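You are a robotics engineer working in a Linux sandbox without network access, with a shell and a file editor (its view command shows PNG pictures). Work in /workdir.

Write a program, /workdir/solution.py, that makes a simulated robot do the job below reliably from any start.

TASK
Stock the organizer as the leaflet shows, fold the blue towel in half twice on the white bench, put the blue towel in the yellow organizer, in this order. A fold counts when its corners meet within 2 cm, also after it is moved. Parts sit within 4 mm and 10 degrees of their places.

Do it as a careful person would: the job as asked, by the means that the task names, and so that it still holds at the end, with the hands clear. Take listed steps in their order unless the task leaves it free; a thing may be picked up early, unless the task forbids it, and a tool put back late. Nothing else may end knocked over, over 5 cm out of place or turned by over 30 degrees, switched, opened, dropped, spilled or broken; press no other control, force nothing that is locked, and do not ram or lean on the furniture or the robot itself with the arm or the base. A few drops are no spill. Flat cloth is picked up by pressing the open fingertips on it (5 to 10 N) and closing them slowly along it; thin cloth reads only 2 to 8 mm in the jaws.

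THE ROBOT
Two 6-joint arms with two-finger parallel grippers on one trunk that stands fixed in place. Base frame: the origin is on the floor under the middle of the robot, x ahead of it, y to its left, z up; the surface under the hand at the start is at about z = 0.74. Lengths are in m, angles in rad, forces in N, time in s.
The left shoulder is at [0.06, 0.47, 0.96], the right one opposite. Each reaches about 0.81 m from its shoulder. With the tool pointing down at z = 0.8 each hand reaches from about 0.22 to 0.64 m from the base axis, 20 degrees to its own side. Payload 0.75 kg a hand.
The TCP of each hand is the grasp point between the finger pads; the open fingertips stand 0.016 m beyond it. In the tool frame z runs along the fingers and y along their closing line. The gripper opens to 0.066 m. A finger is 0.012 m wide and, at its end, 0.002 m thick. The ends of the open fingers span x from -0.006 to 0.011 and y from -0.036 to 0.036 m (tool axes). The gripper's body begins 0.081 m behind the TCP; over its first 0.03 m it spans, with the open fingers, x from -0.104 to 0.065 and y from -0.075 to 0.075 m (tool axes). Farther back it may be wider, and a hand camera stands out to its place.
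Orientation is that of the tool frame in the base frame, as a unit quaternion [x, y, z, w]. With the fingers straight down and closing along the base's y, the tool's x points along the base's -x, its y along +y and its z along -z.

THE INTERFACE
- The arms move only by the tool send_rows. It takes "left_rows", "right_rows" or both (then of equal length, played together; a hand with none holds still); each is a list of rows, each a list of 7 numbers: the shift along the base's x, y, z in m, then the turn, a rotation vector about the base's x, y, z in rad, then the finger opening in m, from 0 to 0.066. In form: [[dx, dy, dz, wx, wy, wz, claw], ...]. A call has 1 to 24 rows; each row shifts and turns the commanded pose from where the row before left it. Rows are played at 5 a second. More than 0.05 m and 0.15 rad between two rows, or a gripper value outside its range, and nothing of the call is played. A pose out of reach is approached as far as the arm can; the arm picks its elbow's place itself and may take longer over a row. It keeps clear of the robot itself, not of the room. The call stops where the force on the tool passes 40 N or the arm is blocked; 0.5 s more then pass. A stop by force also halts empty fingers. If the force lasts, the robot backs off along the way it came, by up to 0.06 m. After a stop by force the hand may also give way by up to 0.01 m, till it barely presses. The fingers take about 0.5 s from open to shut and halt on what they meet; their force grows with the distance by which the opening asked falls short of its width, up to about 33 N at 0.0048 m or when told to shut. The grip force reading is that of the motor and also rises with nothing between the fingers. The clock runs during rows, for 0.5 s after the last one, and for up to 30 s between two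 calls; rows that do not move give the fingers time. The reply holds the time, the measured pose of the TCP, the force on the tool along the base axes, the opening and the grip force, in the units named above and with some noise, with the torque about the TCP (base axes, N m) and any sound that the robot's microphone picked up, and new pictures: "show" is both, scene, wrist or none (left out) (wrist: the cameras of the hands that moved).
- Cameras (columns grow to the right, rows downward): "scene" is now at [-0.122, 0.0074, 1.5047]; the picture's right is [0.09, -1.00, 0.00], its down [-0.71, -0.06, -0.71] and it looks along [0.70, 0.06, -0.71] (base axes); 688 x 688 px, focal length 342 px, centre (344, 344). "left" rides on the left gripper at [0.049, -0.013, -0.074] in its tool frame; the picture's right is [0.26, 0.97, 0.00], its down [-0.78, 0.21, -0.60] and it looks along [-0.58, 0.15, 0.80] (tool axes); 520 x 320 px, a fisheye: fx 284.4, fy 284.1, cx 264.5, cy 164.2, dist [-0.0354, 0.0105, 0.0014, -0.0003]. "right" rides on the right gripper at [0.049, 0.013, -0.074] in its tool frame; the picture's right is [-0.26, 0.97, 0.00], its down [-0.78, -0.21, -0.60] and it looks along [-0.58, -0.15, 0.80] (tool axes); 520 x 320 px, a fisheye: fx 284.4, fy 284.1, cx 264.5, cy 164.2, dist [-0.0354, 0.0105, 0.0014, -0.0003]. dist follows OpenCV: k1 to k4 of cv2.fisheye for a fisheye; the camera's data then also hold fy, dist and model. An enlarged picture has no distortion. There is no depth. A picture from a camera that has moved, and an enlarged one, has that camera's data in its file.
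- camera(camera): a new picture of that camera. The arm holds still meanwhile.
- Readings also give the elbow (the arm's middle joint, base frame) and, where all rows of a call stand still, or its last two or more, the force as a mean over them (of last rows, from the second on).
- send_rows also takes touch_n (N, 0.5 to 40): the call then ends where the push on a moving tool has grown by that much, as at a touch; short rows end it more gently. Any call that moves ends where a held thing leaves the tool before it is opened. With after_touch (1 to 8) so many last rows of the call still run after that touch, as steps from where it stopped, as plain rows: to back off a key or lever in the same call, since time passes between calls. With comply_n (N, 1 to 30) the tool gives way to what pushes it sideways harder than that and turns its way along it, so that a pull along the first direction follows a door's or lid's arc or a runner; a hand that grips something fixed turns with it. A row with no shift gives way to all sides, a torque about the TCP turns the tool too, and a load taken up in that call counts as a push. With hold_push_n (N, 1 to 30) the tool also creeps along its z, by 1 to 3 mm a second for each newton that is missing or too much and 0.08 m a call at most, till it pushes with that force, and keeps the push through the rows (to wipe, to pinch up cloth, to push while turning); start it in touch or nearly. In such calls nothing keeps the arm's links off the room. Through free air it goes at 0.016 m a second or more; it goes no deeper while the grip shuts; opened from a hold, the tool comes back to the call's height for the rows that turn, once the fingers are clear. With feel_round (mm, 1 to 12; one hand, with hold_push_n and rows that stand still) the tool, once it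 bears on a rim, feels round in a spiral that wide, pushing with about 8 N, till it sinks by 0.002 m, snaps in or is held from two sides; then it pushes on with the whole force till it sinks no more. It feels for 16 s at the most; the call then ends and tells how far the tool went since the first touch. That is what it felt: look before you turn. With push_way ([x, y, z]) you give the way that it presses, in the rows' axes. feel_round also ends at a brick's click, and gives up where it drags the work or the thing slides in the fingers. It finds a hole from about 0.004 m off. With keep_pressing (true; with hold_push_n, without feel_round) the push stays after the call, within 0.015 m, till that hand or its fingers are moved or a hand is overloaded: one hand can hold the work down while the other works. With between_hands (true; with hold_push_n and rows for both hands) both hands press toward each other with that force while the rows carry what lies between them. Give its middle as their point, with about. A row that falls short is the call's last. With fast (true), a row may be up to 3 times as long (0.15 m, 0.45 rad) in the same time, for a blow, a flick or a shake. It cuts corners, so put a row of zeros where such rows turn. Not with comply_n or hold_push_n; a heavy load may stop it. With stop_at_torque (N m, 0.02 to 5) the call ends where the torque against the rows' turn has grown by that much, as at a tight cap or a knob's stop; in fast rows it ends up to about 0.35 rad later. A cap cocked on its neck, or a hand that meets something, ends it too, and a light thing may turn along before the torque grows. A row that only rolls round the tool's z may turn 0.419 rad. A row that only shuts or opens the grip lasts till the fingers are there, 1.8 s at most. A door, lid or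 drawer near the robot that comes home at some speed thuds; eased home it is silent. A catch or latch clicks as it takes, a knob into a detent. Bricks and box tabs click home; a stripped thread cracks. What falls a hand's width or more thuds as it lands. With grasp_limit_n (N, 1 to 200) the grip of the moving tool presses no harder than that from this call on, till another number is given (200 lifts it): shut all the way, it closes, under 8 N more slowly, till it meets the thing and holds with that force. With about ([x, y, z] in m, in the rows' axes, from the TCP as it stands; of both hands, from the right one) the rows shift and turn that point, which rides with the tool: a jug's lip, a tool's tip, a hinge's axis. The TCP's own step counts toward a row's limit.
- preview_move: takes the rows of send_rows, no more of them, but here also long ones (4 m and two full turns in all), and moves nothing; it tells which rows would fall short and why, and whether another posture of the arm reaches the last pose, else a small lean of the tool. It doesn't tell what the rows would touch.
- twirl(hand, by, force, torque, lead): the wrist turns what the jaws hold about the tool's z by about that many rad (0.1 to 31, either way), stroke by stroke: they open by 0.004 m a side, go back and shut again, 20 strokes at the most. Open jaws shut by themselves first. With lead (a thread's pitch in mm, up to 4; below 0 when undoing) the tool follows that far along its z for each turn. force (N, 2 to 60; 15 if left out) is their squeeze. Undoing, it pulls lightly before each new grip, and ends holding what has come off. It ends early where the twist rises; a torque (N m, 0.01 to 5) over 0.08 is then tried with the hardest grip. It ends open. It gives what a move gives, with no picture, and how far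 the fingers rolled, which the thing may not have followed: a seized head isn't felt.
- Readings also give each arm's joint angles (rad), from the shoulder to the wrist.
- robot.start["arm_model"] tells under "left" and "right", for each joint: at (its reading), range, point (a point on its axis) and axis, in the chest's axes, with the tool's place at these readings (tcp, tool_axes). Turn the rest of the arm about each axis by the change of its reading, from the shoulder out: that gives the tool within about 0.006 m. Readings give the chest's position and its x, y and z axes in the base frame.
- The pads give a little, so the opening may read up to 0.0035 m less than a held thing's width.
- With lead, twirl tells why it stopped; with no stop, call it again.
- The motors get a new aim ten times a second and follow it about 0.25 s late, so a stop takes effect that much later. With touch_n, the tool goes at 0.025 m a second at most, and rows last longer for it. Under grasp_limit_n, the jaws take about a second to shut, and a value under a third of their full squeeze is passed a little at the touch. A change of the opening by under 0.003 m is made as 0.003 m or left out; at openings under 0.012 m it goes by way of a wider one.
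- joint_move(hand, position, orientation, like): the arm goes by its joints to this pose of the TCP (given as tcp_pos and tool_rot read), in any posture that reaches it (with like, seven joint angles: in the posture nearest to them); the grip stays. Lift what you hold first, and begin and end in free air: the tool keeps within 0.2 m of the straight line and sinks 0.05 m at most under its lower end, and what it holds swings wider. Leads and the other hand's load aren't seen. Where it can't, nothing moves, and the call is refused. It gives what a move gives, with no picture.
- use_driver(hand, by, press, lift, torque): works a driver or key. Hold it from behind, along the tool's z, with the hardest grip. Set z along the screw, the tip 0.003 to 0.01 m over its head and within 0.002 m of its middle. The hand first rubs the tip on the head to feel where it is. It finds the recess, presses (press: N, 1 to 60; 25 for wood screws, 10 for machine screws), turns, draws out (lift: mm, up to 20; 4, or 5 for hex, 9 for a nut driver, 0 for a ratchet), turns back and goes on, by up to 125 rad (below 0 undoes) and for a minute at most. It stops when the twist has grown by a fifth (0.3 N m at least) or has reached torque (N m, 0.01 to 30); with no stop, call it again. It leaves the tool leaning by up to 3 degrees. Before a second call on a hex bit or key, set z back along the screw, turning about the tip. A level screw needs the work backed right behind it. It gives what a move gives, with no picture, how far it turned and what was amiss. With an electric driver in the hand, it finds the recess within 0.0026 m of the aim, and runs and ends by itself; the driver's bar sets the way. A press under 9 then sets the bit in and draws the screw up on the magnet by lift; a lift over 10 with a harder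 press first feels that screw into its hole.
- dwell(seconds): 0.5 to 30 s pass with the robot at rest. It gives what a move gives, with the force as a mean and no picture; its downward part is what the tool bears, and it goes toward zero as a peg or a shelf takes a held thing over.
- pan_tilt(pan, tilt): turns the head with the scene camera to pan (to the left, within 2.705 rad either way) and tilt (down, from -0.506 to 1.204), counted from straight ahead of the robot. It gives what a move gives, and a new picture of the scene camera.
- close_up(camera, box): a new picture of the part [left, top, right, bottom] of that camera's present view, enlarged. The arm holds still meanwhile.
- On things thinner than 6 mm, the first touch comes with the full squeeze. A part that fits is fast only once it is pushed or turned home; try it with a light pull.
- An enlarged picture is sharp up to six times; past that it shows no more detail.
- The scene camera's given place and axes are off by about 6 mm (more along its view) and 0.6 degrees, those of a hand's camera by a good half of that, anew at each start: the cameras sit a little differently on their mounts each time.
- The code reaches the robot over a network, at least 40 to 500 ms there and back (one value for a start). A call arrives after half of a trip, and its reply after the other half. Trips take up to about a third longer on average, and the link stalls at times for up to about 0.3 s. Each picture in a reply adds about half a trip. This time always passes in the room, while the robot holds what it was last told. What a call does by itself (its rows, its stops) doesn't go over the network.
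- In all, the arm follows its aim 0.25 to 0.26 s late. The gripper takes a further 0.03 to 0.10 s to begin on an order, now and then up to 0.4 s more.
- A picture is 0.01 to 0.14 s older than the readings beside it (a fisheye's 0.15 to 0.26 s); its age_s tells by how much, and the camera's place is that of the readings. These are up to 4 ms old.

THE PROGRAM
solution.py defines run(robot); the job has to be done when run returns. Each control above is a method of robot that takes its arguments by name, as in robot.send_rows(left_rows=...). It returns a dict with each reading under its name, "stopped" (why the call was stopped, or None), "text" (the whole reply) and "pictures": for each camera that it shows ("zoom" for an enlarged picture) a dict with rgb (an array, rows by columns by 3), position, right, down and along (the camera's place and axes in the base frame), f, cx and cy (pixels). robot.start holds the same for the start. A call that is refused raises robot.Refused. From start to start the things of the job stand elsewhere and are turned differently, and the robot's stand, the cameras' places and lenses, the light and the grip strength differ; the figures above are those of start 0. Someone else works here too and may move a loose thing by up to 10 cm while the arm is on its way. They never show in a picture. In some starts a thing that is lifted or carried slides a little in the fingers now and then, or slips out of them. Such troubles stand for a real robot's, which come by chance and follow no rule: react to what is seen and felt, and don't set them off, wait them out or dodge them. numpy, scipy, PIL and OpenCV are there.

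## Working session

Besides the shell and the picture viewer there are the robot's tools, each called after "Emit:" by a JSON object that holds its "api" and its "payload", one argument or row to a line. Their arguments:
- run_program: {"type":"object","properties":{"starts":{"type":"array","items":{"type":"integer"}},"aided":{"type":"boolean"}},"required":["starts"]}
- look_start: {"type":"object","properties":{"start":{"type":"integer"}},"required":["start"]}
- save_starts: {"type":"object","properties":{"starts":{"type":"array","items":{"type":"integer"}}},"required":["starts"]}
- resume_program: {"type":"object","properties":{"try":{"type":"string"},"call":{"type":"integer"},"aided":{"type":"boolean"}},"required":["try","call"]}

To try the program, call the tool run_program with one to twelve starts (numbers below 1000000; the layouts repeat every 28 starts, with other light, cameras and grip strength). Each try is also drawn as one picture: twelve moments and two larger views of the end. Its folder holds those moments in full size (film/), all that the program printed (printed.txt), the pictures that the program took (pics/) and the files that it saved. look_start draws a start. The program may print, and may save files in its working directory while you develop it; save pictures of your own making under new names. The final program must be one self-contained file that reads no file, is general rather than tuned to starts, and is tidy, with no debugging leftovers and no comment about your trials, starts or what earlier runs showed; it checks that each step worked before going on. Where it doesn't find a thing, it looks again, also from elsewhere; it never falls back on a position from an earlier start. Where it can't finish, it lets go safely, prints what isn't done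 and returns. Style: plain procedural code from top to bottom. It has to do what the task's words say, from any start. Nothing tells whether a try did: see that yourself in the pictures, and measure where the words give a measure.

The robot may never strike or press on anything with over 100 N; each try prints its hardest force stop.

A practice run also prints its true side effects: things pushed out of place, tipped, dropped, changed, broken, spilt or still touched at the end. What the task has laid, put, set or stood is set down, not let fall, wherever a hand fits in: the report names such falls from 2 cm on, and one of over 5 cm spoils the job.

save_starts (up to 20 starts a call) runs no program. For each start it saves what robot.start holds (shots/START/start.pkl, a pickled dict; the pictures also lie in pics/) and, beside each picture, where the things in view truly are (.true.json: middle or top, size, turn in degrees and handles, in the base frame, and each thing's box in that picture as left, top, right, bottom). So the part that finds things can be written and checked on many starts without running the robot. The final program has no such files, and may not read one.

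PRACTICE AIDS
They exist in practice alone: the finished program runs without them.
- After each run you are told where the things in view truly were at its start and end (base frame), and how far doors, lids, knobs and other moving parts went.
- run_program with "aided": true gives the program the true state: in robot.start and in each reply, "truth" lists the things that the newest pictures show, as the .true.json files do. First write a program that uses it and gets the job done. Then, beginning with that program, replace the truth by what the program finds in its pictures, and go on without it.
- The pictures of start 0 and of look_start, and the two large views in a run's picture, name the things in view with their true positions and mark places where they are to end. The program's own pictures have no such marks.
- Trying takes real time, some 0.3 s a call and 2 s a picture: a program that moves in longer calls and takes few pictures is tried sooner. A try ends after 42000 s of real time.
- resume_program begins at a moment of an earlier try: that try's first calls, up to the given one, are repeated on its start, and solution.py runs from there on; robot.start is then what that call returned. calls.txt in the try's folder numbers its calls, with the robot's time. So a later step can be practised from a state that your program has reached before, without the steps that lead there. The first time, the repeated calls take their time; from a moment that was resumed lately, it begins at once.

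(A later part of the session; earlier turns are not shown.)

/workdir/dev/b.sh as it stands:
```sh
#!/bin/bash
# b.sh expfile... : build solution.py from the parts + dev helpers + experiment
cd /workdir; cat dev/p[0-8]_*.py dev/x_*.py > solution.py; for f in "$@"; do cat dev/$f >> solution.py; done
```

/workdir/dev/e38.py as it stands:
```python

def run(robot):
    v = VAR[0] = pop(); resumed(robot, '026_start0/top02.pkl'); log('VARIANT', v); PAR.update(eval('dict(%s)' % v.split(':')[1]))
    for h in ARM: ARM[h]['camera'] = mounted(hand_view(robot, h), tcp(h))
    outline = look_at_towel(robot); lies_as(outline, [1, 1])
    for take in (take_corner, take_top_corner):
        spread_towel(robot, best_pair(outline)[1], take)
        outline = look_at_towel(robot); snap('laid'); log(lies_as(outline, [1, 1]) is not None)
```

```bash
cd /workdir; cat dev/p5_towel.py
```

```text
# ---------------------------------------------------------------- seeing the towel

CLOTH = BENCH + 0.002
SIDES = np.array([0.297, 0.333])
TOWEL = {'middle': np.array([0.5, 0.3]), 'missed': []}


def is_blue(rgb):
    colour = cv2.GaussianBlur(rgb.astype(np.float32), (0, 0), 0.7)
    return (colour[..., 2] > 1.25 * colour[..., 0] + 4) & (colour[..., 2] > 1.05 * colour[..., 1])


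def area_of(outline):
    return cross(outline, np.roll(outline, -1, 0)).sum() / 2


def centre_of(outline):
    ahead = np.roll(outline, -1, 0)
    return cross(outline, ahead) @ (outline + ahead) / (6 * area_of(outline))


def towel_outline(camera):
    """The outline of the towel on the bench, counterclockwise in steps of 2 mm."""
    grid = level_grid((0.55, 0.2), 0.68, 0.001, CLOTH)[260:-300]
    blue = is_blue(sample(camera, grid)) & (grid[..., :2] @ TOP['inward'][1] > TOP['edges'][1])
    blue = cv2.morphologyEx(blue.astype(np.uint8), cv2.MORPH_CLOSE, np.ones((3, 3)))
    contours = cv2.findContours(blue, cv2.RETR_EXTERNAL, cv2.CHAIN_APPROX_NONE)[0]
    contour = max(contours, key=cv2.contourArea, default=None)
    if contour is None or cv2.contourArea(contour) < 4000:
        return None
    points = grid[contour[:, 0, 1], contour[:, 0, 0], :2]
    points = (np.roll(points, 1, 0) + points + np.roll(points, -1, 0)) / 3
    if area_of(points) < 0:
        points = points[::-1]
    along = np.r_[0, np.cumsum(norm(np.diff(points, axis=0)))]
    return np.column_stack([np.interp(np.arange(0, along[-1], 0.002), along, points[:, k]) for k in (0, 1)])


def outline_corners(outline):
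    """The points of the outline that can be taken between the fingers, with how much each is like a true corner."""
    ahead, behind = np.roll(outline, -14, 0) - outline, np.roll(outline, 14, 0) - outline
    angles = np.arctan2(cross(ahead, behind), (ahead * behind).sum(1)) % (2 * np.pi)
    found = []
    for index in np.argsort(angles):
        if angles[index] > 2.45:
            break
        if any(norm(outline[index] - other['point']) < 0.04 for other in found):
            continue
        straight = []
        for way in (1, -1):
            side = outline[(index + way * np.arange(2, 160)) % len(outline)]
            lengths = [n for n in range(8, 158, 6) if np.abs(cross(side[:n] - side[0], unit(side[n] - side[0]))).max() < 0.004]
            straight.append(0.002 * max(lengths, default=4))
        square = np.exp(-((angles[index] - np.pi / 2) / 0.6) ** 2)
        found.append({'point': outline[index], 'inward': unit(unit(ahead[index]) + unit(behind[index])),
                      'angle': angles[index], 'straight': straight,
                      'quality': square * (0.4 + 0.3 * sum(min(length / 0.15, 1) for length in straight))})
    return found


def near_corners(outline):
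    """The right and the left corner on the side of the robot, with their middle lines squared to the edge between them."""
    corners = outline_corners(outline)
    pair = {hand: dict(min(corners, key=lambda corner: corner['point'] @ [1, -SIDE[hand]])) for hand in ARM}
    edge = bearing(pair['left']['point'] - pair['right']['point'])
    for hand, corner in pair.items():
        corner['inward'] = heading(edge - np.pi / 2 - SIDE[hand] * np.pi / 4)
    return pair


def edge_length(pair):
    return norm(pair['left']['point'] - pair['right']['point'])


def frame_of(pair):
    """The ways along the edge between two corners, from right to left, and away from the robot."""
    along = unit(pair['left']['point'] - pair['right']['point'])
    return along, np.array([along[1], -along[0]])


def box_of(outline):
    """The smallest box round an outline: its middle, its long and short side and the long one's heading."""
    middle, (a, b), angle = cv2.minAreaRect(outline.astype(np.float32))
    return np.array(middle), max(a, b), min(a, b), np.radians(angle) + np.pi / 2 * (b > a)


def fit_sides(outline):
    """Where the outline's four sides meet, counterclockwise from near right, how much of each corner is missing, and how crooked the sides are."""
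    middle, _, _, angle = box_of(outline)
    turn = rot_z(wrap(4 * angle) / 4)[:2, :2]
    local = (outline - middle) @ turn
    room, lines, crooked = np.abs(local).max(0) - np.abs(local), [], 0
    for axis, sign in ((0, -1), (1, -1), (0, 1), (1, 1)):
        points = local[(sign * local[:, axis] > 0) & (room[:, axis] < 0.06) & (room[:, 1 - axis] > 0.035)]
        if len(points) < 20:
            return None, np.full(4, np.inf), np.inf
        slope, offset = np.polyfit(points[:, 1 - axis], points[:, axis], 1)
        crooked = max(crooked, np.abs(points[:, axis] - slope * points[:, 1 - axis] - offset).max())
        lines.append(np.r_[np.roll([1, -slope], axis), -offset])
    meets = np.cross(lines, np.roll(lines, -1, 0))
    corners = middle + meets[:, :2] / meets[:, 2:] @ turn.T
    return corners, cKDTree(outline).query(corners)[0], crooked


def side_lengths(corners):
    """The lengths of the near, right, far and left side."""
    return norm(corners - np.roll(corners, 1, 0))


def look_at_towel(robot):
    """The towel's outline in the scene camera's view."""
    stand_aside(robot)
    middle = at(TOWEL['middle'], CLOTH)
    for half in (0.25, 0.36, 0.6, 0.3):
        camera = scene_zoom(robot, middle, half)
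        outline = towel_outline(camera)
        if outline is not None:
            middle = at(centre_of(outline), CLOTH)
            pixels = project(camera, np.column_stack([outline, np.full(len(outline), CLOTH)]))
            if pixels.min() > 4 and (pixels.max(0) < np.subtract(camera['rgb'].shape[1::-1], 5)).all():
                TOWEL['middle'] = middle[:2]
                TOWEL['camera'] = camera  #dev
                learn_offset(outline)  #dev
                return outline
    raise GiveUp('the towel is not to be seen')


def corner_in(camera, corner, within=0.025):
    """Where a camera shows this corner, or None."""
    grid = level_grid(corner['point'], within + 0.007, 0.0005, CLOTH)
    blue = cv2.morphologyEx(is_blue(sample(camera, grid)).astype(np.uint8), cv2.MORPH_OPEN, np.ones((3, 3)))
    shifts = grid[blue > 0, :2] - corner['point']
    if len(shifts) < 200:
        return None
    depth = shifts @ corner['inward'] + 0.3 * np.abs(cross(shifts, corner['inward']))
    shift = shifts[depth < depth.min() + 0.001].mean(0)
    return corner['point'] + shift if norm(shift) < within else None


def edge_in(camera, point, front, level=CLOTH):
    """How far beyond a point a camera shows the towel's edge that faces this heading. Or None."""
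    steps = np.stack(np.meshgrid(np.arange(0.025, -0.025, -0.0005), np.arange(-0.025, 0.025, 0.001)), -1)
    blue = is_blue(sample(camera, on_organizer(steps, level, np.r_[point, front])))
    rows = blue.any(1) & ~blue[:, 0]
    return np.percentile(steps[0, np.argmax(blue[rows], 1), 0], 70) if rows.sum() > 15 else None


# ---------------------------------------------------------------- handling cloth

BODY_CORNERS = np.array([np.add(middle, np.multiply(half, (x, y, 1))) for middle, half in BODY for x in (-1, 1) for y in (-1, 1)])


def reaching(hand, point, yaw, lean=0, pitch=0, toward=None, most=1.2, tip=None):
    """The pose with the fingertips at a point that leans so much, or more or less toward a heading as the reach asks for. Or None."""
    toward = bearing(point - SHOULDER[hand]) if toward is None else toward
    more = np.arange(-max(lean, 0), most, 0.02)
    axes = rot_z(toward) @ rot_y(-more) @ rot_z(-toward) @ rot_y(pitch) @ tool(yaw, lean)
    positions = point - np.einsum('nij,nj->ni', axes, low_tip(axes) if tip is None else tip + 0 * axes[:, 0])
    fine = reaches(hand, positions, axes) & reaches(hand, positions - 0.008 * UP, axes)
    fine &= positions[:, 2] + (axes[:, 2] @ BODY_CORNERS.T).min(1) > BENCH + 0.006
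    best = np.argmin(np.abs(more) + 25 * strain(hand, positions, axes) + 10 * ~fine)
    return (positions[best], axes[best]) if fine.any() else None


def level_tips(hand, point, yaw, lean=0, most=0.8):
    """As reaching, with both fingertips at the same height."""
    outward = heading(yaw) @ (point - SHOULDER[hand])[:2] > 0
    return reaching(hand, point, yaw, lean, 0, yaw if outward else yaw + np.pi, most - lean if outward else min(most, 0.5))


def effort(hand, pose):
    return np.arccos(min(-pose[1][2, 2], 1)) + 15 * strain(hand, *pose)


def rolled(pose, yaw, angle):
    """The pose turned about its fingertips so that the finger to the left of the heading yaw stands higher."""
    axes = rot(angle * at(heading(yaw), 0)) @ pose[1]
    return pose[0] + (pose[1] - axes) @ low_tip(axes), axes


def tips(hand):
    return point_of(hand, ARM[hand]['tip'])


def holds_cloth(hand):
    return 'tip' in ARM[hand] and ARM[hand]['width'] > 0.0008


def follow_on(robot, paths, **options):
    """Follows the paths to their ends, also where the joints' friction is read as a force and stops the call."""
    count, done = max(map(len, paths.values())), 0
    paths = {hand: [tcp(hand)] + path + path[-1:] * (count - len(path)) for hand, path in paths.items()}
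    for _ in range(3):
        reply = follow(robot, {hand: path[done + 1:] for hand, path in paths.items()}, **options)
        if not reply['stopped']:
            break
        done = min(np.argmin(sum(norm([pose[0] for pose in path] - tcp(hand)[0]) for hand, path in paths.items())), count - 1)
    return reply


def hover(robot, grips, show='wrist'):
    """Brings each hand's open fingertips over the pose of its grip. Returns the hands' cameras."""
    paths = {}
    for hand, grip in grips.items():
        (position, axes), path = grip['pose'], [tcp(hand)]
        if norm((path[0][0] - position)[:2]) > 0.05:
            path += line(hand, path[-1], (at(position, 0.89) - 0.03 * axes[:, 2] * [1, 1, 0], axes), 0.048)
        paths[hand] = path[1:] + line(hand, path[-1], (position + 0.035 * UP, axes), 0.048)
        ARM[hand]['grip'] = grip['opening']
    if not show:
        return follow_on(robot, paths)
    pictures = follow_on(robot, paths, show=show)['pictures']
    return {hand: hand_camera(pictures[hand], hand, ARM[hand]['read'], ARM[hand]['error']) if hand in pictures
            else hand_view(robot, hand) for hand in grips}


def press_down(robot, grips):
    """Sets the fingertips down from just over their poses, making up for where the joints' friction leaves them."""
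    poses = {hand: grip['pose'] for hand, grip in grips.items()}
    follow(robot, {hand: line(hand, tcp(hand), (position + 0.01 * UP, axes), 0.02) for hand, (position, axes) in poses.items()})
    depths = {hand: np.interp(norm(tcp(hand)[0] - SHOULDER[hand]), [0.35, 0.55], [0.004, 0.007]) for hand in grips}
    follow(robot, {hand: line(hand, tcp(hand), (position - at(0.5 * (tcp(hand)[0] - position), depths[hand]), axes), 0.007)
                   for hand, (position, axes) in poses.items()})
    for hand, grip in grips.items():
        ARM[hand].update(tip=low_tip(grip['pose'][1]), yaw=grip['yaw'], lean=grip.get('lean', 0), pitch=0)
    log('    down', *[(mm(tcp(hand)[0] - p), mm(turn_between(a, tcp(hand)[1]))) for hand, (p, a) in poses.items()])


def rub(robot, goals, push, step=0.007):
    """Moves each hand's fingers slowly to an opening while their tips press and drift by a shift."""
    start = {hand: ARM[hand]['grip'] for hand in goals}
    shares = np.linspace(0, 1, int(max(abs(opening - start[hand]) for hand, (opening, _) in goals.items()) / step) + 2)
    for _ in range(2):
        shares = np.r_[shares[0], shares[0], shares, 1]
        reply = send(robot, {hand: [(share * at(drift, 0), DOWN) for share in shares] for hand, (_, drift) in goals.items()},
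                     {hand: start[hand] + (opening - start[hand]) * shares[1:] for hand, (opening, _) in goals.items()},
                     hold_push_n=push, push_way=[0, 0, -1])
        if not reply['stopped']:
            break
        done = min((ARM[hand]['width'] - start[hand]) / (opening - start[hand]) for hand, (opening, _) in goals.items())
        shares = np.unique(np.r_[shares[shares > done], 1])
    for hand, (opening, _) in goals.items():
        ARM[hand]['slack'][1], ARM[hand]['grip'] = 1, opening


def raise_tips(robot, hands, height):
    follow_on(robot, {hand: line(hand, tcp(hand), (tcp(hand)[0] + (BENCH + height - tips(hand)[2]) * UP, tcp(hand)[1]), 0.012)
                      for hand in hands})


def leave_cloth(robot, hands):
    """Raises the hands, which open wide once they are off the cloth."""
    level = max(tips(hand)[2] for hand in hands) - BENCH
    if min(ARM[hand]['grip'] for hand in hands) < 0.045:
        raise_tips(robot, hands, level + 0.012)
        send(robot, {hand: [ARM[hand]['read']] * 2 for hand in hands}, {hand: [0.05] for hand in hands})
    raise_tips(robot, hands, level + 0.05)
    for hand in hands:
        del ARM[hand]['tip']


def let_go(robot, hands, opening=0.03):
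    send(robot, {hand: [ARM[hand]['read']] * 3 for hand in hands}, {hand: [0.012, opening] for hand in hands})
    leave_cloth(robot, hands)


def close_on_cloth(robot, grips, push=7, step=0.007):
    """Presses the open fingertips down and closes them slowly. Tells whether all of them hold cloth, and else lets go."""
    press_down(robot, grips)
    rub(robot, {hand: (0, grip['drift']) for hand, grip in grips.items()}, push, step)
    raise_tips(robot, grips, 0.014)
    log('    closed', *[(hand, ARM[hand]['width'], nearest_true(tips(hand))) for hand in grips])
    if all(map(holds_cloth, grips)):
        return True
    let_go(robot, list(grips))
    return False


def grip_yaw(hand, corner, turn, across=False):
    """The yaw for taking a corner that is then turned by so much, closing along its middle line or across it. Or None."""
    point, options = at(corner['point'] + (0.024 if across else 0.008) * corner['inward'], CLOTH), []
    outward = bearing(point - SHOULDER[hand])
    for skew in (0, 0.25, -0.25) + (0.5, -0.5) * across:
        for half in (0, np.pi):
            yaw = outward + wrap(bearing(corner['inward']) + np.pi / 2 * (not across) + skew + half - outward)
            pose = level_tips(hand, point, yaw, most=0.8 if across else 0.5)
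            twist = max(abs(yaw - outward), abs(yaw + turn - outward))
            if pose is not None and twist < 2.6:
                options.append((effort(hand, pose) + abs(skew) + 0.1 * twist, yaw))
    return min(options, default=(0, None))[1]


def can_take(hand, corner, turn):
    return (room_at(corner['point']) > 0.01 and organizer_gap(corner['point']) > 0.035
            and any(grip_yaw(hand, corner, turn, across) is not None for across in (False, True)))


def nip(robot, hand, corner, turn):
    """Takes a corner by its tip, with one finger on the cloth and the other pressed on the bench just outside it."""
    corner, yaw = dict(corner), grip_yaw(hand, corner, turn)
    if yaw is None:
        return False
    side = np.sign(heading(yaw + np.pi / 2) @ corner['inward'])
    for bite in (0.026, 0.03):
< truncated lines 307-390 >
...* turn) for share in shares]

    options = []
    for hand in ARM:
        for yaw in bearing((point + end) / 2 - SHOULDER[hand][:2]) - turn / 2 + np.linspace(-1.2, 1.2, 9):
            poses = path(hand, yaw, np.linspace(0, 1, 7))
            if all(pose is not None for pose in poses):
                options.append((max(effort(hand, pose) for pose in poses), hand, yaw))
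    if not options:
        return False
    _, hand, yaw = min(options)
    poses = [pose for pose in path(hand, yaw, shares) if pose is not None]
    grips = {hand: {'pose': (poses[0][0] + 0.002 * UP, poses[0][1]), 'yaw': yaw, 'opening': OPEN}}
    hover(robot, grips)
    press_down(robot, grips)
    lower = min(tips(hand)[2] - level - 0.002, 0.01) * UP
    follow(robot, {hand: [(position + lower, axes) for position, axes in poses[:1] + poses]}, hold_push_n=14, push_way=[0, 0, -1])
    log('   shoved', hand, mm(tcp(hand)[0] - poses[-1][0]), mm(turn_between(poses[-1][1], tcp(hand)[1])), ARM[hand]['force'])
    leave_cloth(robot, [hand])
    TOWEL['middle'] = end
    return True


def hands_gap(left, right):
    points = gripper_points(0.03)[::3]
    return cKDTree(left[0] + points @ left[1].T).query(right[0] + points @ right[1].T)[0].min()


def wheel(robot, middle, axis, half, place, turn):
    """Presses a hand on each end of the towel, so far from its middle along the heading axis,
    and slides and turns it with both, keeping it taut. Tells whether they reach."""
    def path(hand, yaw, count):
        return [reaching(hand, at(middle + share * (place - middle) + SIDE[hand] * (half + min(0.03 * share, 0.007)) * heading(axis + share * turn),
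                                  CLOTH), yaw + share * turn, most=0.9) for share in np.linspace(0, 1, count)]

    options = {hand: [(yaw, path(hand, yaw, 6)) for yaw in axis + np.arange(-4, 4) * np.pi / 4] for hand in ARM}
    options = {hand: [(yaw, poses) for yaw, poses in found if None not in poses and abs(yaw_of(hand, poses[-1]) - yaw_of(hand, poses[0]) - turn) < 1]
               for hand, found in options.items()}
    choices = [(min(min(map(hands_gap, left, right)), 0.06) - 0.01 * max(effort('left', pose) for pose in left)
                - 0.01 * max(effort('right', pose) for pose in right) - 0.002 * (abs(yaw_of('left', left[0])) + abs(yaw_of('right', right[0]) - 1)), a, b)
               for a, left in options['left'] for b, right in options['right'] if min(map(hands_gap, left, right)) > 0.025]
    if not choices:
        return False
    yaws = dict(zip(ARM, max(choices)[1:]))
    paths = {hand: path(hand, yaw, int(max(norm(place - middle) / 0.02, abs(turn) / 0.1)) + 4) for hand, yaw in yaws.items()}
    log('   wheel', max(choices), axis, turn)
    grips = {hand: {'pose': (poses[0][0] + 0.002 * UP, poses[0][1]), 'yaw': yaws[hand], 'opening': 0} for hand, poses in paths.items()}
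    hover(robot, grips, None)
    press_down(robot, grips)
    follow(robot, {hand: [(position + min(tips(hand)[2] - CLOTH - 0.002, 0.01) * UP, axes) for position, axes in poses[:1] * 2 + poses]
                   for hand, poses in paths.items()}, hold_push_n=8, push_way=[0, 0, -1])
    log('   wheeled', *[(mm(tcp(hand)[0] - paths[hand][-1][0]), ARM[hand]['force']) for hand in ARM])
    leave_cloth(robot, list(ARM))
    TOWEL['middle'] = place
    return True


# ---------------------------------------------------------------- pulling the towel open

def room_at(points):
    """How far points are inside the free part of the bench."""
    return np.min([bench_margin(points), organizer_gap(points), leaflet_gap(points)], axis=0)


def within_reach(hand, points):
    return (0.2 < norm(points - SHOULDER[hand][:2])) & (norm(points - SHOULDER[hand][:2]) < 0.655)


def worth_trying(outline):
    """The outline's corners, those counting less where a grip has failed."""
    return [dict(corner, quality=corner['quality'] * 0.2 ** sum(norm(corner['point'] - point) < 0.03 for point in TOWEL['missed']))
            for corner in outline_corners(outline)]


def trail(body, way, lengths):
    """A flat thing is dragged by a point, its middle lying at body from there. Returns its turn and its travel."""
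    arm = 1.2 * norm(body)
    before = wrap(bearing(-body) - way)
    after = 2 * np.arctan(np.tan(before / 2) * np.exp(-lengths / arm))
    return after - before, lengths + arm * np.log(np.cos(before / 2) ** 2 / np.cos(after / 2) ** 2)


def possible_drags(hand, hull, centre, corner):
    """For each drag by this corner that the room allows: its end, the towel's turn and the towel's travel."""
    point, lengths, drags = corner['point'], np.arange(0.04, 0.5, 0.025), []
    least = min(room_at(hull).min() - 0.02, 0.0)
    for way in bearing(point - centre) + np.radians(np.arange(-90, 91, 10)):
        turns, travels = trail(centre - point, way, lengths)
        ends = point + lengths[:, None] * heading(way)
        hulls = ends[:, None] + (hull - point) @ np.swapaxes(rot_z(turns), 1, 2)[:, :2, :2]
        fine = (room_at(hulls).min(1) > least) & (room_at(ends) > 0.035) & within_reach(hand, ends) & (organizer_gap(ends) > 0.055)
        for k in range(np.argmin(np.r_[fine, False])):
            drags.append({'hand': hand, 'corner': corner, 'end': ends[k], 'turn': turns[k], 'travel': travels[k],
                          'way': way, 'hull': hulls[k], 'body': centre - point})
    return drags


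def carried(drag, points):
    return drag['end'] + (points - drag['corner']['point']) @ rot_z(drag['turn'])[:2, :2].T


def plan_drag(outline, history):
    """The drag that pulls out the most cloth or brings a corner to the right hand, also counting the next one. Or None."""
    hull = cv2.approxPolyDP(cv2.convexHull(outline.astype(np.float32)), 0.006, True)[:, 0].astype(float)
    centre, corners = centre_of(outline), worth_trying(outline)
    for corner in corners:
        out = unit(corner['point'] - centre)
        corner['short'] = max(norm(SIDES) - np.ptp(hull @ out), 0)
        corner['fresh'] = 1 / (1 + 3 * sum(weight * max(out @ way, 0) ** 4 for way, weight in history))

    def gain(drag):
        corner, right = drag['corner'], SHOULDER['right'][:2]
        spread = min(drag['travel'], 1.6 * corner['short'] + 0.02, 0.28)
        handed = ramp(norm(drag['end'] - right), 0.68, 0.6) - ramp(norm(corner['point'] - right), 0.68, 0.6)
        return corner['quality'] * corner['fresh'] * (spread + 0.25 * max(handed, 0)) * (1 - 0.25 * abs(drag['turn']))

    best = (0, None)
    for corner in corners:
        hand = next((hand for hand in ARM if can_take(hand, corner, 0)), None)
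        drags = sorted(possible_drags(hand, hull, centre, corner) if hand else [], key=lambda drag: -gain(drag))
        for drag in drags[:6] + drags[6::12]:
            later = [0]
            for other in corners:
                moved = dict(other, point=carried(drag, other['point']))
                if other is not corner and other['quality'] > 0.25 and within_reach('left', moved['point']) and room_at(moved['point']) > 0.01:
                    later += map(gain, possible_drags('left', drag['hull'], carried(drag, centre), moved))
            score = gain(drag) + 0.3 * max(later) + 0.1 * min(room_at(drag['hull']).min(), 0)
            if score > best[0]:
                best = (score, drag)
    return best[1]


def drag_towel(robot, drag):
    hand, corner = drag['hand'], drag['corner']
    if not take_corner(robot, hand, corner, drag['turn']):
        return False
    start, way = tips(hand)[:2], []
    length = norm(drag['end'] - start)
    for gone in np.linspace(0, length, 8)[1:]:
        way.append([*(start + gone * unit(drag['end'] - start)), CLOTH + min(0.014, 0.004 + 0.2 * (length - gone)),
                    ARM[hand]['yaw'] + trail(drag['body'], drag['way'], gone)[0]])
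    lead_cloth(robot, {hand: way})
    smooth_out(robot, [hand])
    TOWEL['middle'] = carried(drag, corner['point'] + drag['body'])
    return True


def fold_corner():
    """Where the towel's near right corner is to lie for folding."""
    x = max(TOP['edges'][0] + 0.04, 0.3)
    return np.array([x, max(organizer_corners()[:, 1].max() + 0.04, np.interp(x, [0.3, 0.4], [0.01, -0.04]))])


def hang_out(robot, hand):
    """Lifts the towel by the one hand that holds it till it hangs free, and draws it out on the bench."""
    (x, y), start, yaw = fold_corner(), tips(hand)[:2], wrap(ARM[hand]['yaw'])
    first, last = ((x + 0.1, y + 0.05), (x + 0.12, y + 0.42)) if hand == 'left' else ((x + 0.06, y + 0.08), (x + 0.16, y + 0.06))
    first, last, ARM[hand]['yaw'] = np.array(first), np.array(last), yaw
    end = -0.5 * SIDE[hand] + np.clip(yaw + 0.5 * SIDE[hand], -1.2, 1.2)
    ARM[hand]['lean'] = 0
    lead_cloth(robot, {hand: [[*start, max(tips(hand)[2], BENCH + 0.12), yaw], [*first, BENCH + 0.45, end]]}, 0.04)
    robot.dwell(seconds=1)
    lead_cloth(robot, {hand: [[*(first + share * (last - first)), BENCH + z, end]
                              for share, z in ((0.12, 0.39), (0.45, 0.24), (0.85, 0.08), (1, 0.02))]})
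    smooth_out(robot, [hand])
    TOWEL['middle'] = (first + last) / 2


def shake_out(robot, outline):
    """Hangs a tangled towel from one point, which leaves a true corner lying free at its other end."""
    corners = sorted(worth_trying(outline), key=lambda corner: -corner['quality'])
    corner = next((corner for corner in corners if corner['quality'] > 0.2 and can_take('left', corner, 0)), None)
    if corner is not None and take_top_corner(robot, 'left', corner, 0):
        return hang_out(robot, 'left')
    inside = outline[::10] + 0.03 * unit(centre_of(outline) - outline[::10])
    for hand in ARM:
        for point in inside[np.argsort(-room_at(inside))]:
            yaw = bearing(point - SHOULDER[hand][:2])
            pose = level_tips(hand, at(point, CLOTH + 0.003), yaw)
            if pose is not None and room_at(point) > 0.02 and all(norm(point - missed) > 0.03 for missed in TOWEL['missed']):
                grips, ARM[hand]['inner'] = {hand: {'pose': pose, 'yaw': yaw, 'opening': OPEN, 'drift': (0, 0)}}, 0
                hover(robot, grips)
                TOWEL['missed'].append(point)
                return close_on_cloth(robot, grips, step=0.013) and hang_out(robot, hand)
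    raise GiveUp('the towel lies out of reach')


def turn_for(pair):
    return wrap(np.pi / 2 - bearing(pair['left']['point'] - pair['right']['point']))


def best_pair(outline):
    """The two corners, one for each hand, that most likely are the ends of one edge. Returns that likelihood too."""
    corners, best = worth_trying(outline), (0, None)
    for pair in ({'right': right, 'left': left} for right in corners for left in corners if left is not right):
        edge, turn = bearing(pair['left']['point'] - pair['right']['point']), turn_for(pair)
        angles = np.array([wrap(edge - bearing(pair['right']['inward'])), wrap(bearing(pair['left']['inward']) - edge - np.pi)])
        square = np.exp(-np.sum(((angles * np.sign(angles.sum()) - np.pi / 4) / 0.55) ** 2))
        score = (np.sqrt(pair['left']['quality'] * pair['right']['quality']) * (0.25 + 0.75 * square) * (1 - 0.1 * abs(turn))
                 * ramp(edge_length(pair), 0.18, 0.27) * ramp(edge_length(pair), 0.36, 0.34))
        if score > best[0] and abs(turn) < 1.9 and all(can_take(hand, pair[hand], turn) for hand in ARM):
            best = (score, pair)
    return best


def lead_edge(robot, stations, width, y, step=0.03):
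    """Carries the edge held by both hands through stations (x, z over the bench), square to the robot, so wide and about y."""
    edge = tips('left') - tips('right')
    start = np.r_[(tips('left') + tips('right')) / 2, norm(edge), wrap(bearing(edge) - np.pi / 2)]
    goals = np.array([[x, y, BENCH + z, width, 0] for x, z in stations])
    states = np.vstack([np.linspace(start, goals[0], 7)[1:], goals[1:]])
    return lead_cloth(robot, {hand: [[*(state[:2] + SIDE[hand] * state[3] / 2 * heading(state[4] + np.pi / 2)), state[2],
                                      ARM[hand]['yaw'] + state[4] - start[4]] for state in states] for hand in ARM}, step)


def swing(robot, shifts):
    """Lets what hangs from the hands come to rest, then moves them fast through these shifts (x, z), so that it swings out and lands flat."""
    note(robot.dwell(seconds=2.5))
    follow(robot, {hand: cloth_path(hand, [[*(tips(hand) + [x, 0, z]), ARM[hand]['yaw'], ARM[hand]['lean'], 0] for x, z in shifts])
                   for hand in ARM}, fast=True)


def drop_out(robot):
    """Lays the towel down after a hand has lost it."""
    for hand in ARM:
        if 'tip' in ARM[hand] and not holds_cloth(hand):
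            let_go(robot, [hand])
    for hand in ARM:
        if 'tip' in ARM[hand]:
            stand_aside(robot)
            hang_out(robot, hand)


def span():
    return norm(tips('left') - tips('right'))


def draw_taut(robot):
    """Parts the hands till the edge between them holds them back."""
    def part(step):
        before = span()
        lead_cloth(robot, {'left': [[*(tips('left') + [0, step, 0]), ARM['left']['yaw']]]}, 0.008)
        log('     part', mm(span()), mm(span() - before), ARM['left']['force'])
        return span() - before

    while span() < 0.315 and part(0.015) > 0.009:
        pass
    part(-0.008)


def spread_towel(robot, pair, take):
    """Hangs the towel from two corners, casts its other end ahead and lays it down. Tells whether it took hold."""
    if not take(robot, 'right', pair['right'], turn_for(pair)):
        return False
    if not take(robot, 'left', pair['left'], turn_for(pair)):
        smooth_out(robot, ['right'])
        return False
    (near, right), width = fold_corner(), np.clip(span() - 0.01, 0.2, 0.29)
    log('   spread', mm(edge_length(pair)), mm(span()), [ARM[hand]['width'] for hand in ARM])
    x = min(near + 0.05, 0.4)
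    if (lead_cloth(robot, {hand: [[*tips(hand)[:2], BENCH + 0.08, ARM[hand]['yaw']]] for hand in ARM})
            and lead_edge(robot, [(x, 0.33)], width, right + 0.012 + width / 2, 0.04)):
        draw_taut(robot)
    if not all(map(holds_cloth, ARM)):
        drop_out(robot)
        return True
    width, length = span(), SIDES[int(span() < 0.28)]
    y = right + 0.012 + width / 2
    lead_edge(robot, [(min(near + length - 0.28, 0.4), length + 0.015)], width, y, 0.3)
    peek(robot, 'hang', at_=np.array([x, y, 0.92]), half=0.24); log('    tips', mm(tips('left')), mm(tips('right')))
    swing(robot, [(0.09, 0), (0.18, -0.01), (0.18, -0.01), (0.185, -0.105), (0.185, -0.2)])
    peek(robot, 'cast', at_=np.array([0.55, y, 0.78]), half=0.24); log('    tips', mm(tips('left')), mm(tips('right')))
    lead_edge(robot, [(near + 0.08, 0.05), (near + 0.035, 0.018), (near + 0.01, 0.01)], width, y)
    for hand in ARM:
        ARM[hand]['inner'] = abs(ARM[hand]['inner']) * np.sign(heading(ARM[hand]['yaw'] + np.pi / 2) @ [1, -SIDE[hand]])
    smooth_out(robot, list(ARM))
    TOWEL['middle'] = np.array([near + length / 2, y])
    return True
```

```bash
cd /workdir; sed -n 300,395p dev/p5_towel.py; echo '["a:way=1"]' > dev/queue.json; dev/b.sh e38.py
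```

```text
def nip(robot, hand, corner, turn):
    """Takes a corner by its tip, with one finger on the cloth and the other pressed on the bench just outside it."""
    corner, yaw = dict(corner), grip_yaw(hand, corner, turn)
    if yaw is None:
        return False
    side = np.sign(heading(yaw + np.pi / 2) @ corner['inward'])
    for bite in (0.026, 0.03):
        middle = bite * corner['inward'] - (bite + 0.01) / 2 * side * heading(yaw + np.pi / 2)
        pose = level_tips(hand, at(corner['point'] + middle, CLOTH), yaw, most=0.56)
        grip = {'pose': pose, 'yaw': yaw, 'opening': bite + 0.01, 'drift': (0, 0)}
        seen = None if pose is None else corner_in(hover(robot, {hand: grip})[hand], corner)
        if seen is None:
            log('   nip: not seen', hand, pose is None)
            break
        log('   nip', hand, 'seen', mm(seen - corner['point']), 'effort %.2f' % effort(hand, pose), nearest_true(at(seen, CLOTH)))
        grip['pose'] = rolled((pose[0] + at(seen - corner['point'], 0), pose[1]), yaw, 0.05 * side)
        ARM[hand]['inner'] = side
        if close_on_cloth(robot, {hand: grip}, step=0.013):
            return True
        corner['point'] = seen
    return False


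def pinch(robot, hand, corner, turn, inset=0.026, opening=OPEN):
    """Takes a corner with a finger on either side of it."""
    yaw = grip_yaw(hand, corner, turn, across=True)
    pose = None if yaw is None else level_tips(hand, at(corner['point'] + inset * corner['inward'], CLOTH), yaw)
    if pose is None:
        return False
    log('   pinch', hand, 'effort %.2f' % effort(hand, pose), nearest_true(at(corner['point'], CLOTH)))
    grip, ARM[hand]['inner'] = {'pose': pose, 'yaw': yaw, 'opening': opening, 'drift': (0, 0)}, 0
    seen = corner_in(hover(robot, {hand: grip})[hand], corner)
    if seen is not None:
        grip['pose'] = pose[0] + at(seen - corner['point'], 0), pose[1]
    return close_on_cloth(robot, {hand: grip}, step=0.01)


def take_corner(robot, hand, corner, turn):
    if nip(robot, hand, corner, turn) or pinch(robot, hand, corner, turn) or pinch(robot, hand, corner, turn, 0.036):
        return True
    TOWEL['missed'].append(corner['point'])
    return False


def take_top_corner(robot, hand, corner, turn):
    """Takes only the uppermost layer at a corner, if it can."""
    return pinch(robot, hand, corner, turn, 0.03, 0.04) or take_corner(robot, hand, corner, turn)


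def cloth_path(hand, points):
    """The poses that bring the holding fingertips to these points (x, y, z, yaw, lean, pitch), as far as they reach."""
    path = [tcp(hand)]
    for point in np.array(points):
        pose = reaching(hand, point[:3], *point[3:], tip=ARM[hand]['tip'])
        if pose is None: log('    OUT OF REACH', hand, point)  #dev
        path.append(pose or path[-1])
    return path[1:]


def lead_cloth(robot, ways, step=0.03):
    """Leads the held cloth through each hand's points (x, y, z, yaw and maybe lean and pitch). Tells whether all of them still hold it."""
    starts = {hand: [*tips(hand), ARM[hand]['yaw'], ARM[hand]['lean'], ARM[hand]['pitch']] for hand in ways}
    ways = {hand: np.array([starts[hand]] + [[*point, *starts[hand][len(point):]] for point in way]) for hand, way in ways.items()}
    lengths = np.max([norm(np.diff(way, axis=0) * [1, 1, 1, 0.2, 0.2, 0.2]) for way in ways.values()], axis=0)
    along = np.r_[0, np.cumsum(lengths + 1e-6)]
    shares, paths = np.linspace(0, along[-1], int(along[-1] / step) + 2)[1:], {}
    for hand, way in ways.items():
        paths[hand] = cloth_path(hand, np.column_stack([np.interp(shares, along, column) for column in way.T]))
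        ARM[hand]['yaw'], ARM[hand]['lean'], ARM[hand]['pitch'] = way[-1, 3:]
    follow_on(robot, paths)
    return all(map(holds_cloth, ways))


def smooth_out(robot, hands):
    """Sets the held corners down where they are and lets go, stroking those that are held by their tips outward."""
    for _ in range(2):
        if max(abs(tips(hand)[2] - CLOTH - 0.004) for hand in hands) > 0.003:
            lead_cloth(robot, {hand: [[*tips(hand)[:2], CLOTH + 0.004, ARM[hand]['yaw']]] for hand in hands}, 0.012)
    send(robot, {hand: [ARM[hand]['read']] * 2 for hand in hands}, {hand: [0.012 if ARM[hand]['inner'] else 0.05] for hand in hands})
    ends = {hand: tips(hand)[:2] - 0.019 * ARM[hand]['inner'] * heading(ARM[hand]['yaw'] + np.pi / 2) for hand in hands if ARM[hand]['inner']}
    if ends:
        lead_cloth(robot, {hand: [[*end, CLOTH + z, ARM[hand]['yaw']] for z in (0.003, -0.003)] for hand, end in ends.items()}, 0.007)
    leave_cloth(robot, hands)


def shove(robot, point, end, turn, level=CLOTH):
    """Presses the open fingertips on the towel and slides and turns it with them. Tells whether a hand reaches."""
    shares = np.linspace(0, 1, int(max(norm(end - point) / 0.02, abs(turn) / 0.1)) + 2)

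    def path(hand, yaw, shares):
        return [level_tips(hand, at(point + share * (end - point), level), yaw + share * turn) for share in shares]

    options = []
    for hand in ARM:
        for yaw in bearing((point + end) / 2 - SHOULDER[hand][:2]) - turn / 2 + np.linspace(-1.2, 1.2, 9):
            poses = path(hand, yaw, np.linspace(0, 1, 7))
```

```bash
cd /workdir; cat dev/p6_fold.py
```

```text
# ---------------------------------------------------------------- folding the towel

INSET = 0.022                # how far from its sides the towel's end is held


def near_pair(corners):
    """The near corners of four."""
    edge = bearing(corners[3] - corners[0])
    return {hand: {'point': corners[k], 'inward': heading(edge - np.pi / 2 - SIDE[hand] * np.pi / 4)} for hand, k in (('left', 3), ('right', 0))}


def lies_as(outline, shares, leeway=1):
    """The corners of the towel and its sides' full lengths, if it lies flat with these shares of them ahead and across. Else None."""
    corners, missing, crooked = fit_sides(outline)
    log('   fit', shares, corners is not None and (mm(side_lengths(corners)), mm(missing), mm(crooked), mm(corners[0])))
    if crooked < 0.008 * leeway and missing.max() < 0.016 * leeway:
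        for sides in (SIDES[::-1], SIDES):
            if np.abs(side_lengths(corners) - np.tile((sides * shares)[::-1], 2) - 0.002).max() < 0.013 * leeway:
                return corners, sides
    return None


def side_grips(points):
    """Both hands' pinches just inside these points of the towel's sides. Or None."""
    along, grips = unit(points['left'] - points['right']), {}
    for hand, point in points.items():
        yaw = bearing(-SIDE[hand] * along)
        pose = level_tips(hand, at(point + 0.016 * heading(yaw), CLOTH + 0.001), yaw, 0, 0.95)
        grips[hand] = pose and {'pose': pose, 'yaw': yaw, 'lean': np.arcsin(pose[1][:2, 2] @ heading(yaw)), 'opening': 0.04, 'drift': (0, 0)}
    return grips if all(grips.values()) else None


def side_points(corners, share):
    return {'left': corners[3] + share * (corners[2] - corners[3]), 'right': corners[0] + share * (corners[1] - corners[0])}


def fold_first(robot, corners, length, breadth):
    """Lifts the flat towel by its middle line and lays both halves down toward the robot."""
    pair, middles = near_pair(corners), side_points(corners, 0.5)
    along, ahead = frame_of(pair)
    for hand, camera in hover(robot, side_grips(side_points(corners, 0.05))).items():
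        for way, aside in ((-ahead, -SIDE[hand] * along), (SIDE[hand] * along, ahead)):
            beyond = edge_in(camera, pair[hand]['point'] + 0.045 * aside, bearing(way))
            middles[hand] = middles[hand] + (beyond or 0) * way
            log('   edge', hand, beyond and mm(beyond))
        dump(camera, 'over_' + hand[0])
    grips = side_grips(middles)
    if grips is None:
        return
    hover(robot, grips, None)
    if not close_on_cloth(robot, grips, 8, 0.006):
        return
    (x, y), width = fold_corner() + [0.12, breadth / 2], breadth - 0.022
    log('   middle', *[mm(tips(hand) - at(middles[hand], BENCH)) for hand in ARM], [round(float(ARM[hand]['lean']), 2) for hand in ARM])
    if not lead_edge(robot, [((tips('left')[0] + x) / 2, length / 2 - 0.04), (x, length / 2 + 0.022)], width, y):
        return drop_out(robot)
    lead_edge(robot, [(x, length / 2 + 0.022)], width, y, 0.3)
    peek(robot, 'hang1', at_=np.array([x, y, 0.85]), half=0.22)
    swing(robot, np.array([(-0.12, 0), (-0.08, -0.07), (-0.02, -0.14), (0.01, -0.16)]) * [1, length / SIDES[1]])
    peek(robot, 'landed', at_=np.array([x - 0.05, y, 0.76]), half=0.22)
    lead_edge(robot, [(x + 0.025, 0.012), (x + 0.05, 0.008)], width, y, 0.015)
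    open_along(robot, np.array([1, 0]))
    leave_cloth(robot, list(ARM))
    TOWEL['middle'] = np.array([x - 0.03, y])


def open_along(robot, way):
    """Opens both hands while they go on a little way, which leaves the cloth lying."""
    send(robot, {hand: [(share * at(0.012 * way, 0.004), DOWN) for share in (0, 0.2, 0.6, 1, 1)] for hand in ARM},
         {hand: [0.012, 0.035, 0.05, 0.05] for hand in ARM})


def curling(hand, point, inward, side, bite, roll, lean=0):
    """The grip on an edge: the finger on one side rests on the towel, the other comes up to it along the bench. Or None."""
    yaw, opening = bearing(inward) - side * np.pi / 2, bite + 0.014
    pose = level_tips(hand, at(point + (bite - opening / 2) * inward, CLOTH + 0.001), yaw, lean, 0.95)
    return pose and {'pose': rolled(pose, yaw, side * roll), 'yaw': yaw, 'lean': lean, 'opening': opening, 'drift': opening / 2 * inward}


def end_grips(pair):
    """Both hands' grips for the folded towel's end between two corners, or None."""
    along, ahead = frame_of(pair)
    leans = {'left': np.interp(edge_length(pair), [0.14, 0.17], [0.33, 0.15]), 'right': 0.72}      # which keep the hands apart
    grips = {hand: curling(hand, corner['point'] - SIDE[hand] * INSET * along, ahead, SIDE[hand], 0.036, 0.054, leans[hand])
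             for hand, corner in pair.items()}
    return grips if all(grips[hand] and room_at(pair[hand]['point']) > 0.012 for hand in ARM) else None


def lead_end(robot, frame, stations, step=0.02):
    """Leads the held end through stations: the way ahead of a left corner (x, y, heading), the height and the hands' pitch."""
    width = norm(tips('left') - tips('right'))
    return lead_cloth(robot, {hand: [[*on_organizer((x, -INSET - k * width), BENCH + z, frame), frame[2] - SIDE[hand] * np.pi / 2,
                                      ARM[hand]['lean'], pitch / (1 + k)] for x, z, pitch in stations]
                              for k, hand in enumerate(ARM)}, step)


def far_end(camera, guess, width):
    """The far left corner (x, y, heading) of the half that lies, from its far edge and the sides next to it."""
    blue = is_blue(camera['rgb'])
    bare = ~blue & (cv2.GaussianBlur(camera['rgb'], (0, 0), 1).mean(2) > 0.45 * WHITE['scene'].mean())
    shades = cv2.GaussianBlur(np.dstack([blue, bare]).astype(np.float32), (0, 0), 2)
    marks = np.array([(0, -y, 1, 0, 1) for y in np.arange(0.004, width - 0.02, 0.004)]
                     + [(-x, y, 0, side, weight * (1.5 - x / 0.06)) for x in np.arange(0.004, 0.08, 0.004)
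                        for y, side, weight in ((0, 1, 1), (-width, -1, 0.4))])

    def score(poses):
        inside, outside = (sample(camera, on_organizer(marks[:, :2] + way * marks[:, 2:4], CLOTH + 0.002, poses), shades)
                           for way in (-0.0025, 0.0025))
        return (inside[..., 0] * outside[..., 1]) @ marks[:, 4]

    steps = np.meshgrid(np.arange(-0.06, 0.061, 0.004), np.arange(-0.04, 0.041, 0.004), np.arange(-0.45, 0.46, 0.05))
    poses = guess + np.stack(steps, -1).reshape(-1, 3)
    pose, best = climb(score, poses[np.argmax(score(poses))], [0.002, 0.002, 0.025])
    log('   far end', mm(pose), '%.1f' % best, nearest_true(at(pose, CLOTH)))
    return pose if best > 10 else guess.copy()


def fold_second(robot, pair, length, breadth):
    """Takes both layers by their near end and turns them over onto the far end, like a page. Tells whether it did."""
    grips = end_grips(pair)
    for hand, camera in (hover(robot, grips) if grips else {}).items():
        seen = corner_in(camera, pair[hand])
        dump(camera, 'over_' + hand[0]); log('   over', hand, seen is not None and (mm(seen - pair[hand]['point']), nearest_true(at(seen, CLOTH))))
        pair[hand]['point'] = pair[hand]['point'] if seen is None else seen
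    grips = end_grips(pair)
    if not grips or not close_on_cloth(robot, grips, 10, 0.006):
        return False
    back = length - 0.055
    guess = np.array([max(TOP['edges'][0] + length / 2 + 0.015, 0.25 + back), tips('left')[1] + INSET, -0.03])
    held = lead_end(robot, guess, [(tips('left')[0] - guess[0] - 0.015, 0.04, -0.1), (-back, 0.085, 0)])
    camera = scene_zoom(robot, on_organizer((-0.05, -0.07), CLOTH + 0.02, guess), 0.17); dump(camera, 'up_s')
    corner = far_end(camera, guess, breadth)
    tell(robot, corner, 'held', ['left'])
    if not held or not lead_end(robot, corner, [(0.01 - length / 2, 0.088, 0.1), (-0.09, 0.06, 0.25), (-0.055, 0.035, 0.3)]):
        lead_end(robot, guess, [(-back, 0.08, 0), (-back, 0.02, 0)])
        let_go(robot, list(ARM), 0.05)
        return False
    camera = hand_view(robot, 'left'); dump(camera, 'near_l')
    seen = corner_in(camera, {'point': corner[:2], 'inward': -heading(corner[2] + np.pi / 4)})
    log('   corner', seen is not None and (mm(seen - corner[:2]), nearest_true(at(seen, CLOTH))))
    corner[:2] = corner[:2] if seen is None else seen
    for short, z in ((0.032, 0.024), (0.023, 0.016)):
        lead_end(robot, corner, [(-short, z, 0.3)], 0.013)
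    tell(robot, corner, 'low2', ['left'])
    open_along(robot, heading(corner[2]))
    lead_end(robot, corner, [(-0.006, 0.016, 0), (0.024, 0.014, 0)], 0.013)
    leave_cloth(robot, list(ARM))
    TOWEL['middle'] = on_organizer((-length / 4, -breadth / 2), 0, corner)[:2]
    return True


def fold_again(robot, corners, length):
    """Turns the folded towel so that its open side faces left, and folds it from its near end. Tells whether it did."""
    axis = bearing(corners[3] + corners[2] - corners[0] - corners[1])
    for _ in range(4):
        if abs(axis) > 0.3 or end_grips(near_pair(corners)) is None:
            if not wheel(robot, corners.mean(0), axis, 0.1, fold_corner() + [length / 2, 0.09], -axis - 0.05):
                return False
        elif fold_second(robot, near_pair(corners), length, edge_length(near_pair(corners)) - 0.002):
            return True
        found = lies_as(look_at_towel(robot), [1, 0.5], 1.3)
        snap('turned'); log('  TURNED', true_gaps(), found is not None)
        if found is None:
            break
        corners = found[0]
        axis = bearing(corners[1] + corners[2] - corners[0] - corners[3])
    return False


def open_towel(robot, outline, state):
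    """Does one thing toward laying the towel flat: spreads it from two corners, drags it by one or shakes it out."""
    score, pair = best_pair(outline)
    enough = 0.28 * 0.7 ** len(state['drags']) * np.interp(area_of(outline) / SIDES.prod(), [0.55, 0.8], [1, 0.3])
    drag = plan_drag(outline, state['drags']) if score < enough else None
    state['tries'] += 1
    if (state['folded'] and box_of(outline)[1] < 0.23) or state['tries'] > 7 + 3 * (score > 0.4) or (drag is None and score < 0.06):
        snap('shake %.2f' % score)
        shake_out(robot, outline)
        state.update(drags=[], tries=0, folded=False)
    elif drag is not None:
        snap('drag %.2f' % score, [(drag['corner']['point'], drag['end'])])
        if not drag_towel(robot, drag):
            return
        state['drags'] = [(rot_z(drag['turn'])[:2, :2] @ way, 0.6 * weight) for way, weight in state['drags'] + [(-unit(drag['body']), 1.6)]]
    else:
        snap('pair %.2f' % score, [(pair['right']['point'], pair['left']['point'])])
        if not spread_towel(robot, pair, take_top_corner if state['folded'] or (PAR.get('pinch') and score > 0.5) else take_corner):
            return
        state.update(drags=[], folded=False)
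    TOWEL['missed'].clear()


def fold_towel(robot):
    """Opens the heap and folds the towel twice. Tells whether the folds came out right."""
    state = {'drags': [], 'tries': 0, 'folded': False}
    for _ in range(60):
        outline = look_at_towel(robot)
        log('LOOK', 'area %.2f' % (area_of(outline) / SIDES.prod()))
        flat = lies_as(outline, [1, 1], 1.2 + 0.05 * state['tries'])
        if flat is None or any(side_grips(side_points(flat[0], share)) is None for share in (0.05, 0.53)):
            open_towel(robot, outline, state)
            continue
        snap('fold')
        corners, (length, breadth) = flat
        fold_first(robot, corners, length, breadth)
        state.update(tries=0, folded=True)
        half = lies_as(look_at_towel(robot), [0.5, 1])
        snap('F1'); log('FOLD1', true_gaps(), half is not None)
        if half is not None and fold_again(robot, half[0], breadth):
            quarter = lies_as(look_at_towel(robot), [0.5, 0.5])
            snap('F2'); log('FOLD2', spread4(), true_gaps(), quarter is not None)
            if quarter is not None:
                return True
    return False


# ---------------------------------------------------------------- putting the towel away

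TRAY, HALF_TRAY = np.array([0.055, 0]), np.array([0.106, 0.123])


def tray_entry():
    """The heading over the tray's nearest free wall, and how far that wall is from the tray's middle."""
    walls = ((-np.pi / 2, HALF_TRAY[1]), (np.pi, HALF_TRAY[0]), (np.pi / 2, HALF_TRAY[1]))
    return min(((wrap(ORGANIZER['pose'][2] + way), half) for way, half in walls), key=lambda wall: abs(wall[0] + np.pi / 2))


def turn_to(robot, outline, front, goal, place):
    """Shoves the folded towel to a place, with the side that faces the heading front toward the heading goal.
    Returns its outline and that side's heading."""
    for _ in range(3):
        middle, _, _, angle = box_of(outline)
        front += wrap(4 * (angle - front)) / 4
        turn = wrap(goal - front)
        if abs(turn) < 0.22 and norm(place - middle) < 0.035:
            break
        if not any(shove(robot, middle, middle + share * (place - middle), turn) for share in (1, 0.7, 0.4, 0)):
            shove(robot, middle, place, 0)
            turn = 0
        outline, front = look_at_towel(robot), front + turn
        log('  TURNED', true_gaps(), box_of(outline))
    return outline, front + wrap(4 * (box_of(outline)[3] - front)) / 4


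def crease_grip(point, front, bite=0.02):
    return curling('right', point, -heading(front), 1, bite, 0.2)


def take_crease(robot, outline, front):
    """Takes the folded towel by the very edge of the crease that faces this heading. Tells whether it holds it."""
    middle, way = box_of(outline)[0], heading(front)
    point = middle + ((outline - middle) @ way)[np.abs(cross(way, outline - middle)) < 0.01].max() * way
    for bite in (0.02, 0.027):
        grip = crease_grip(point, front, bite)
        beyond = grip and edge_in(hover(robot, {'right': grip})['right'], point, front, CLOTH + 0.005)
        log('   crease', beyond)
        point = point + (beyond or 0) * way
        grip = crease_grip(point, front, bite)
        if beyond is not None and grip and close_on_cloth(robot, {'right': grip}, 8, 0.006):
            return True
    return False


def draw_into_tray(robot, depth):
    """Draws the held towel, which is so deep, over the wall into the tray and lets go."""
    (entry, half), tray = tray_entry(), on_organizer(TRAY + [0.012, 0], 0)[:2]
    peek(robot, 'T1', ['right'])
    end = min(depth / 2 - 0.01, half - 0.045)
    stations = ((-half - 0.027, 0.8), (-0.05, 0.8), (end, 0.78), (end, FLOOR + 0.014))
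    lead_cloth(robot, {'right': [[*tips('right')[:2], 0.785, ARM['right']['yaw']]]
                       + [[*(tray + along * heading(entry)), z, entry + np.pi / 2] for along, z in stations]}, 0.02)
    peek(robot, 'T3', ['right'])
    let_go(robot, ['right'], 0.036)
    TOWEL['middle'] = tray


def beyond_tray(outline):
    """How far the outline reaches over the tray's walls."""
    return (np.abs(in_organizer(outline) - TRAY) - HALF_TRAY).max()


def put_towel_in(robot):
    """Puts the folded towel, whose last crease faces the robot, in the tray. Tells whether it lies within the walls."""
    front, outline = np.pi, look_at_towel(robot)
    for _ in range(6):
        (entry, half), tray, middle = tray_entry(), on_organizer(TRAY, 0)[:2], box_of(outline)[0]
        if beyond_tray(outline) < 0.006:
            return True
        if beyond_tray(middle[None]) < -0.03:
            shove(robot, middle, tray, 0, FLOOR + 0.002)
        else:
            if organizer_gap(outline).min() > -0.02:
                place = tray - (half + 0.125) * heading(entry)
                while crease_grip(place + 0.11 * heading(entry) + [0.02, 0.02], entry) is None and place[0] > 0.4:
                    place = place - [0.01, 0]
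                outline, front = turn_to(robot, outline, front, entry, place)
                snap('staged')
            front += wrap(4 * (box_of(outline)[3] - front)) / 4
            if take_crease(robot, outline, front):
                draw_into_tray(robot, np.ptp(outline @ heading(front)))
        outline = look_at_towel(robot)
        snap('T', mid=(0.52, -0.15)); log('PUT', true_gaps(), box_of(outline), mm(beyond_tray(outline)))
    return beyond_tray(outline) < 0.006
```

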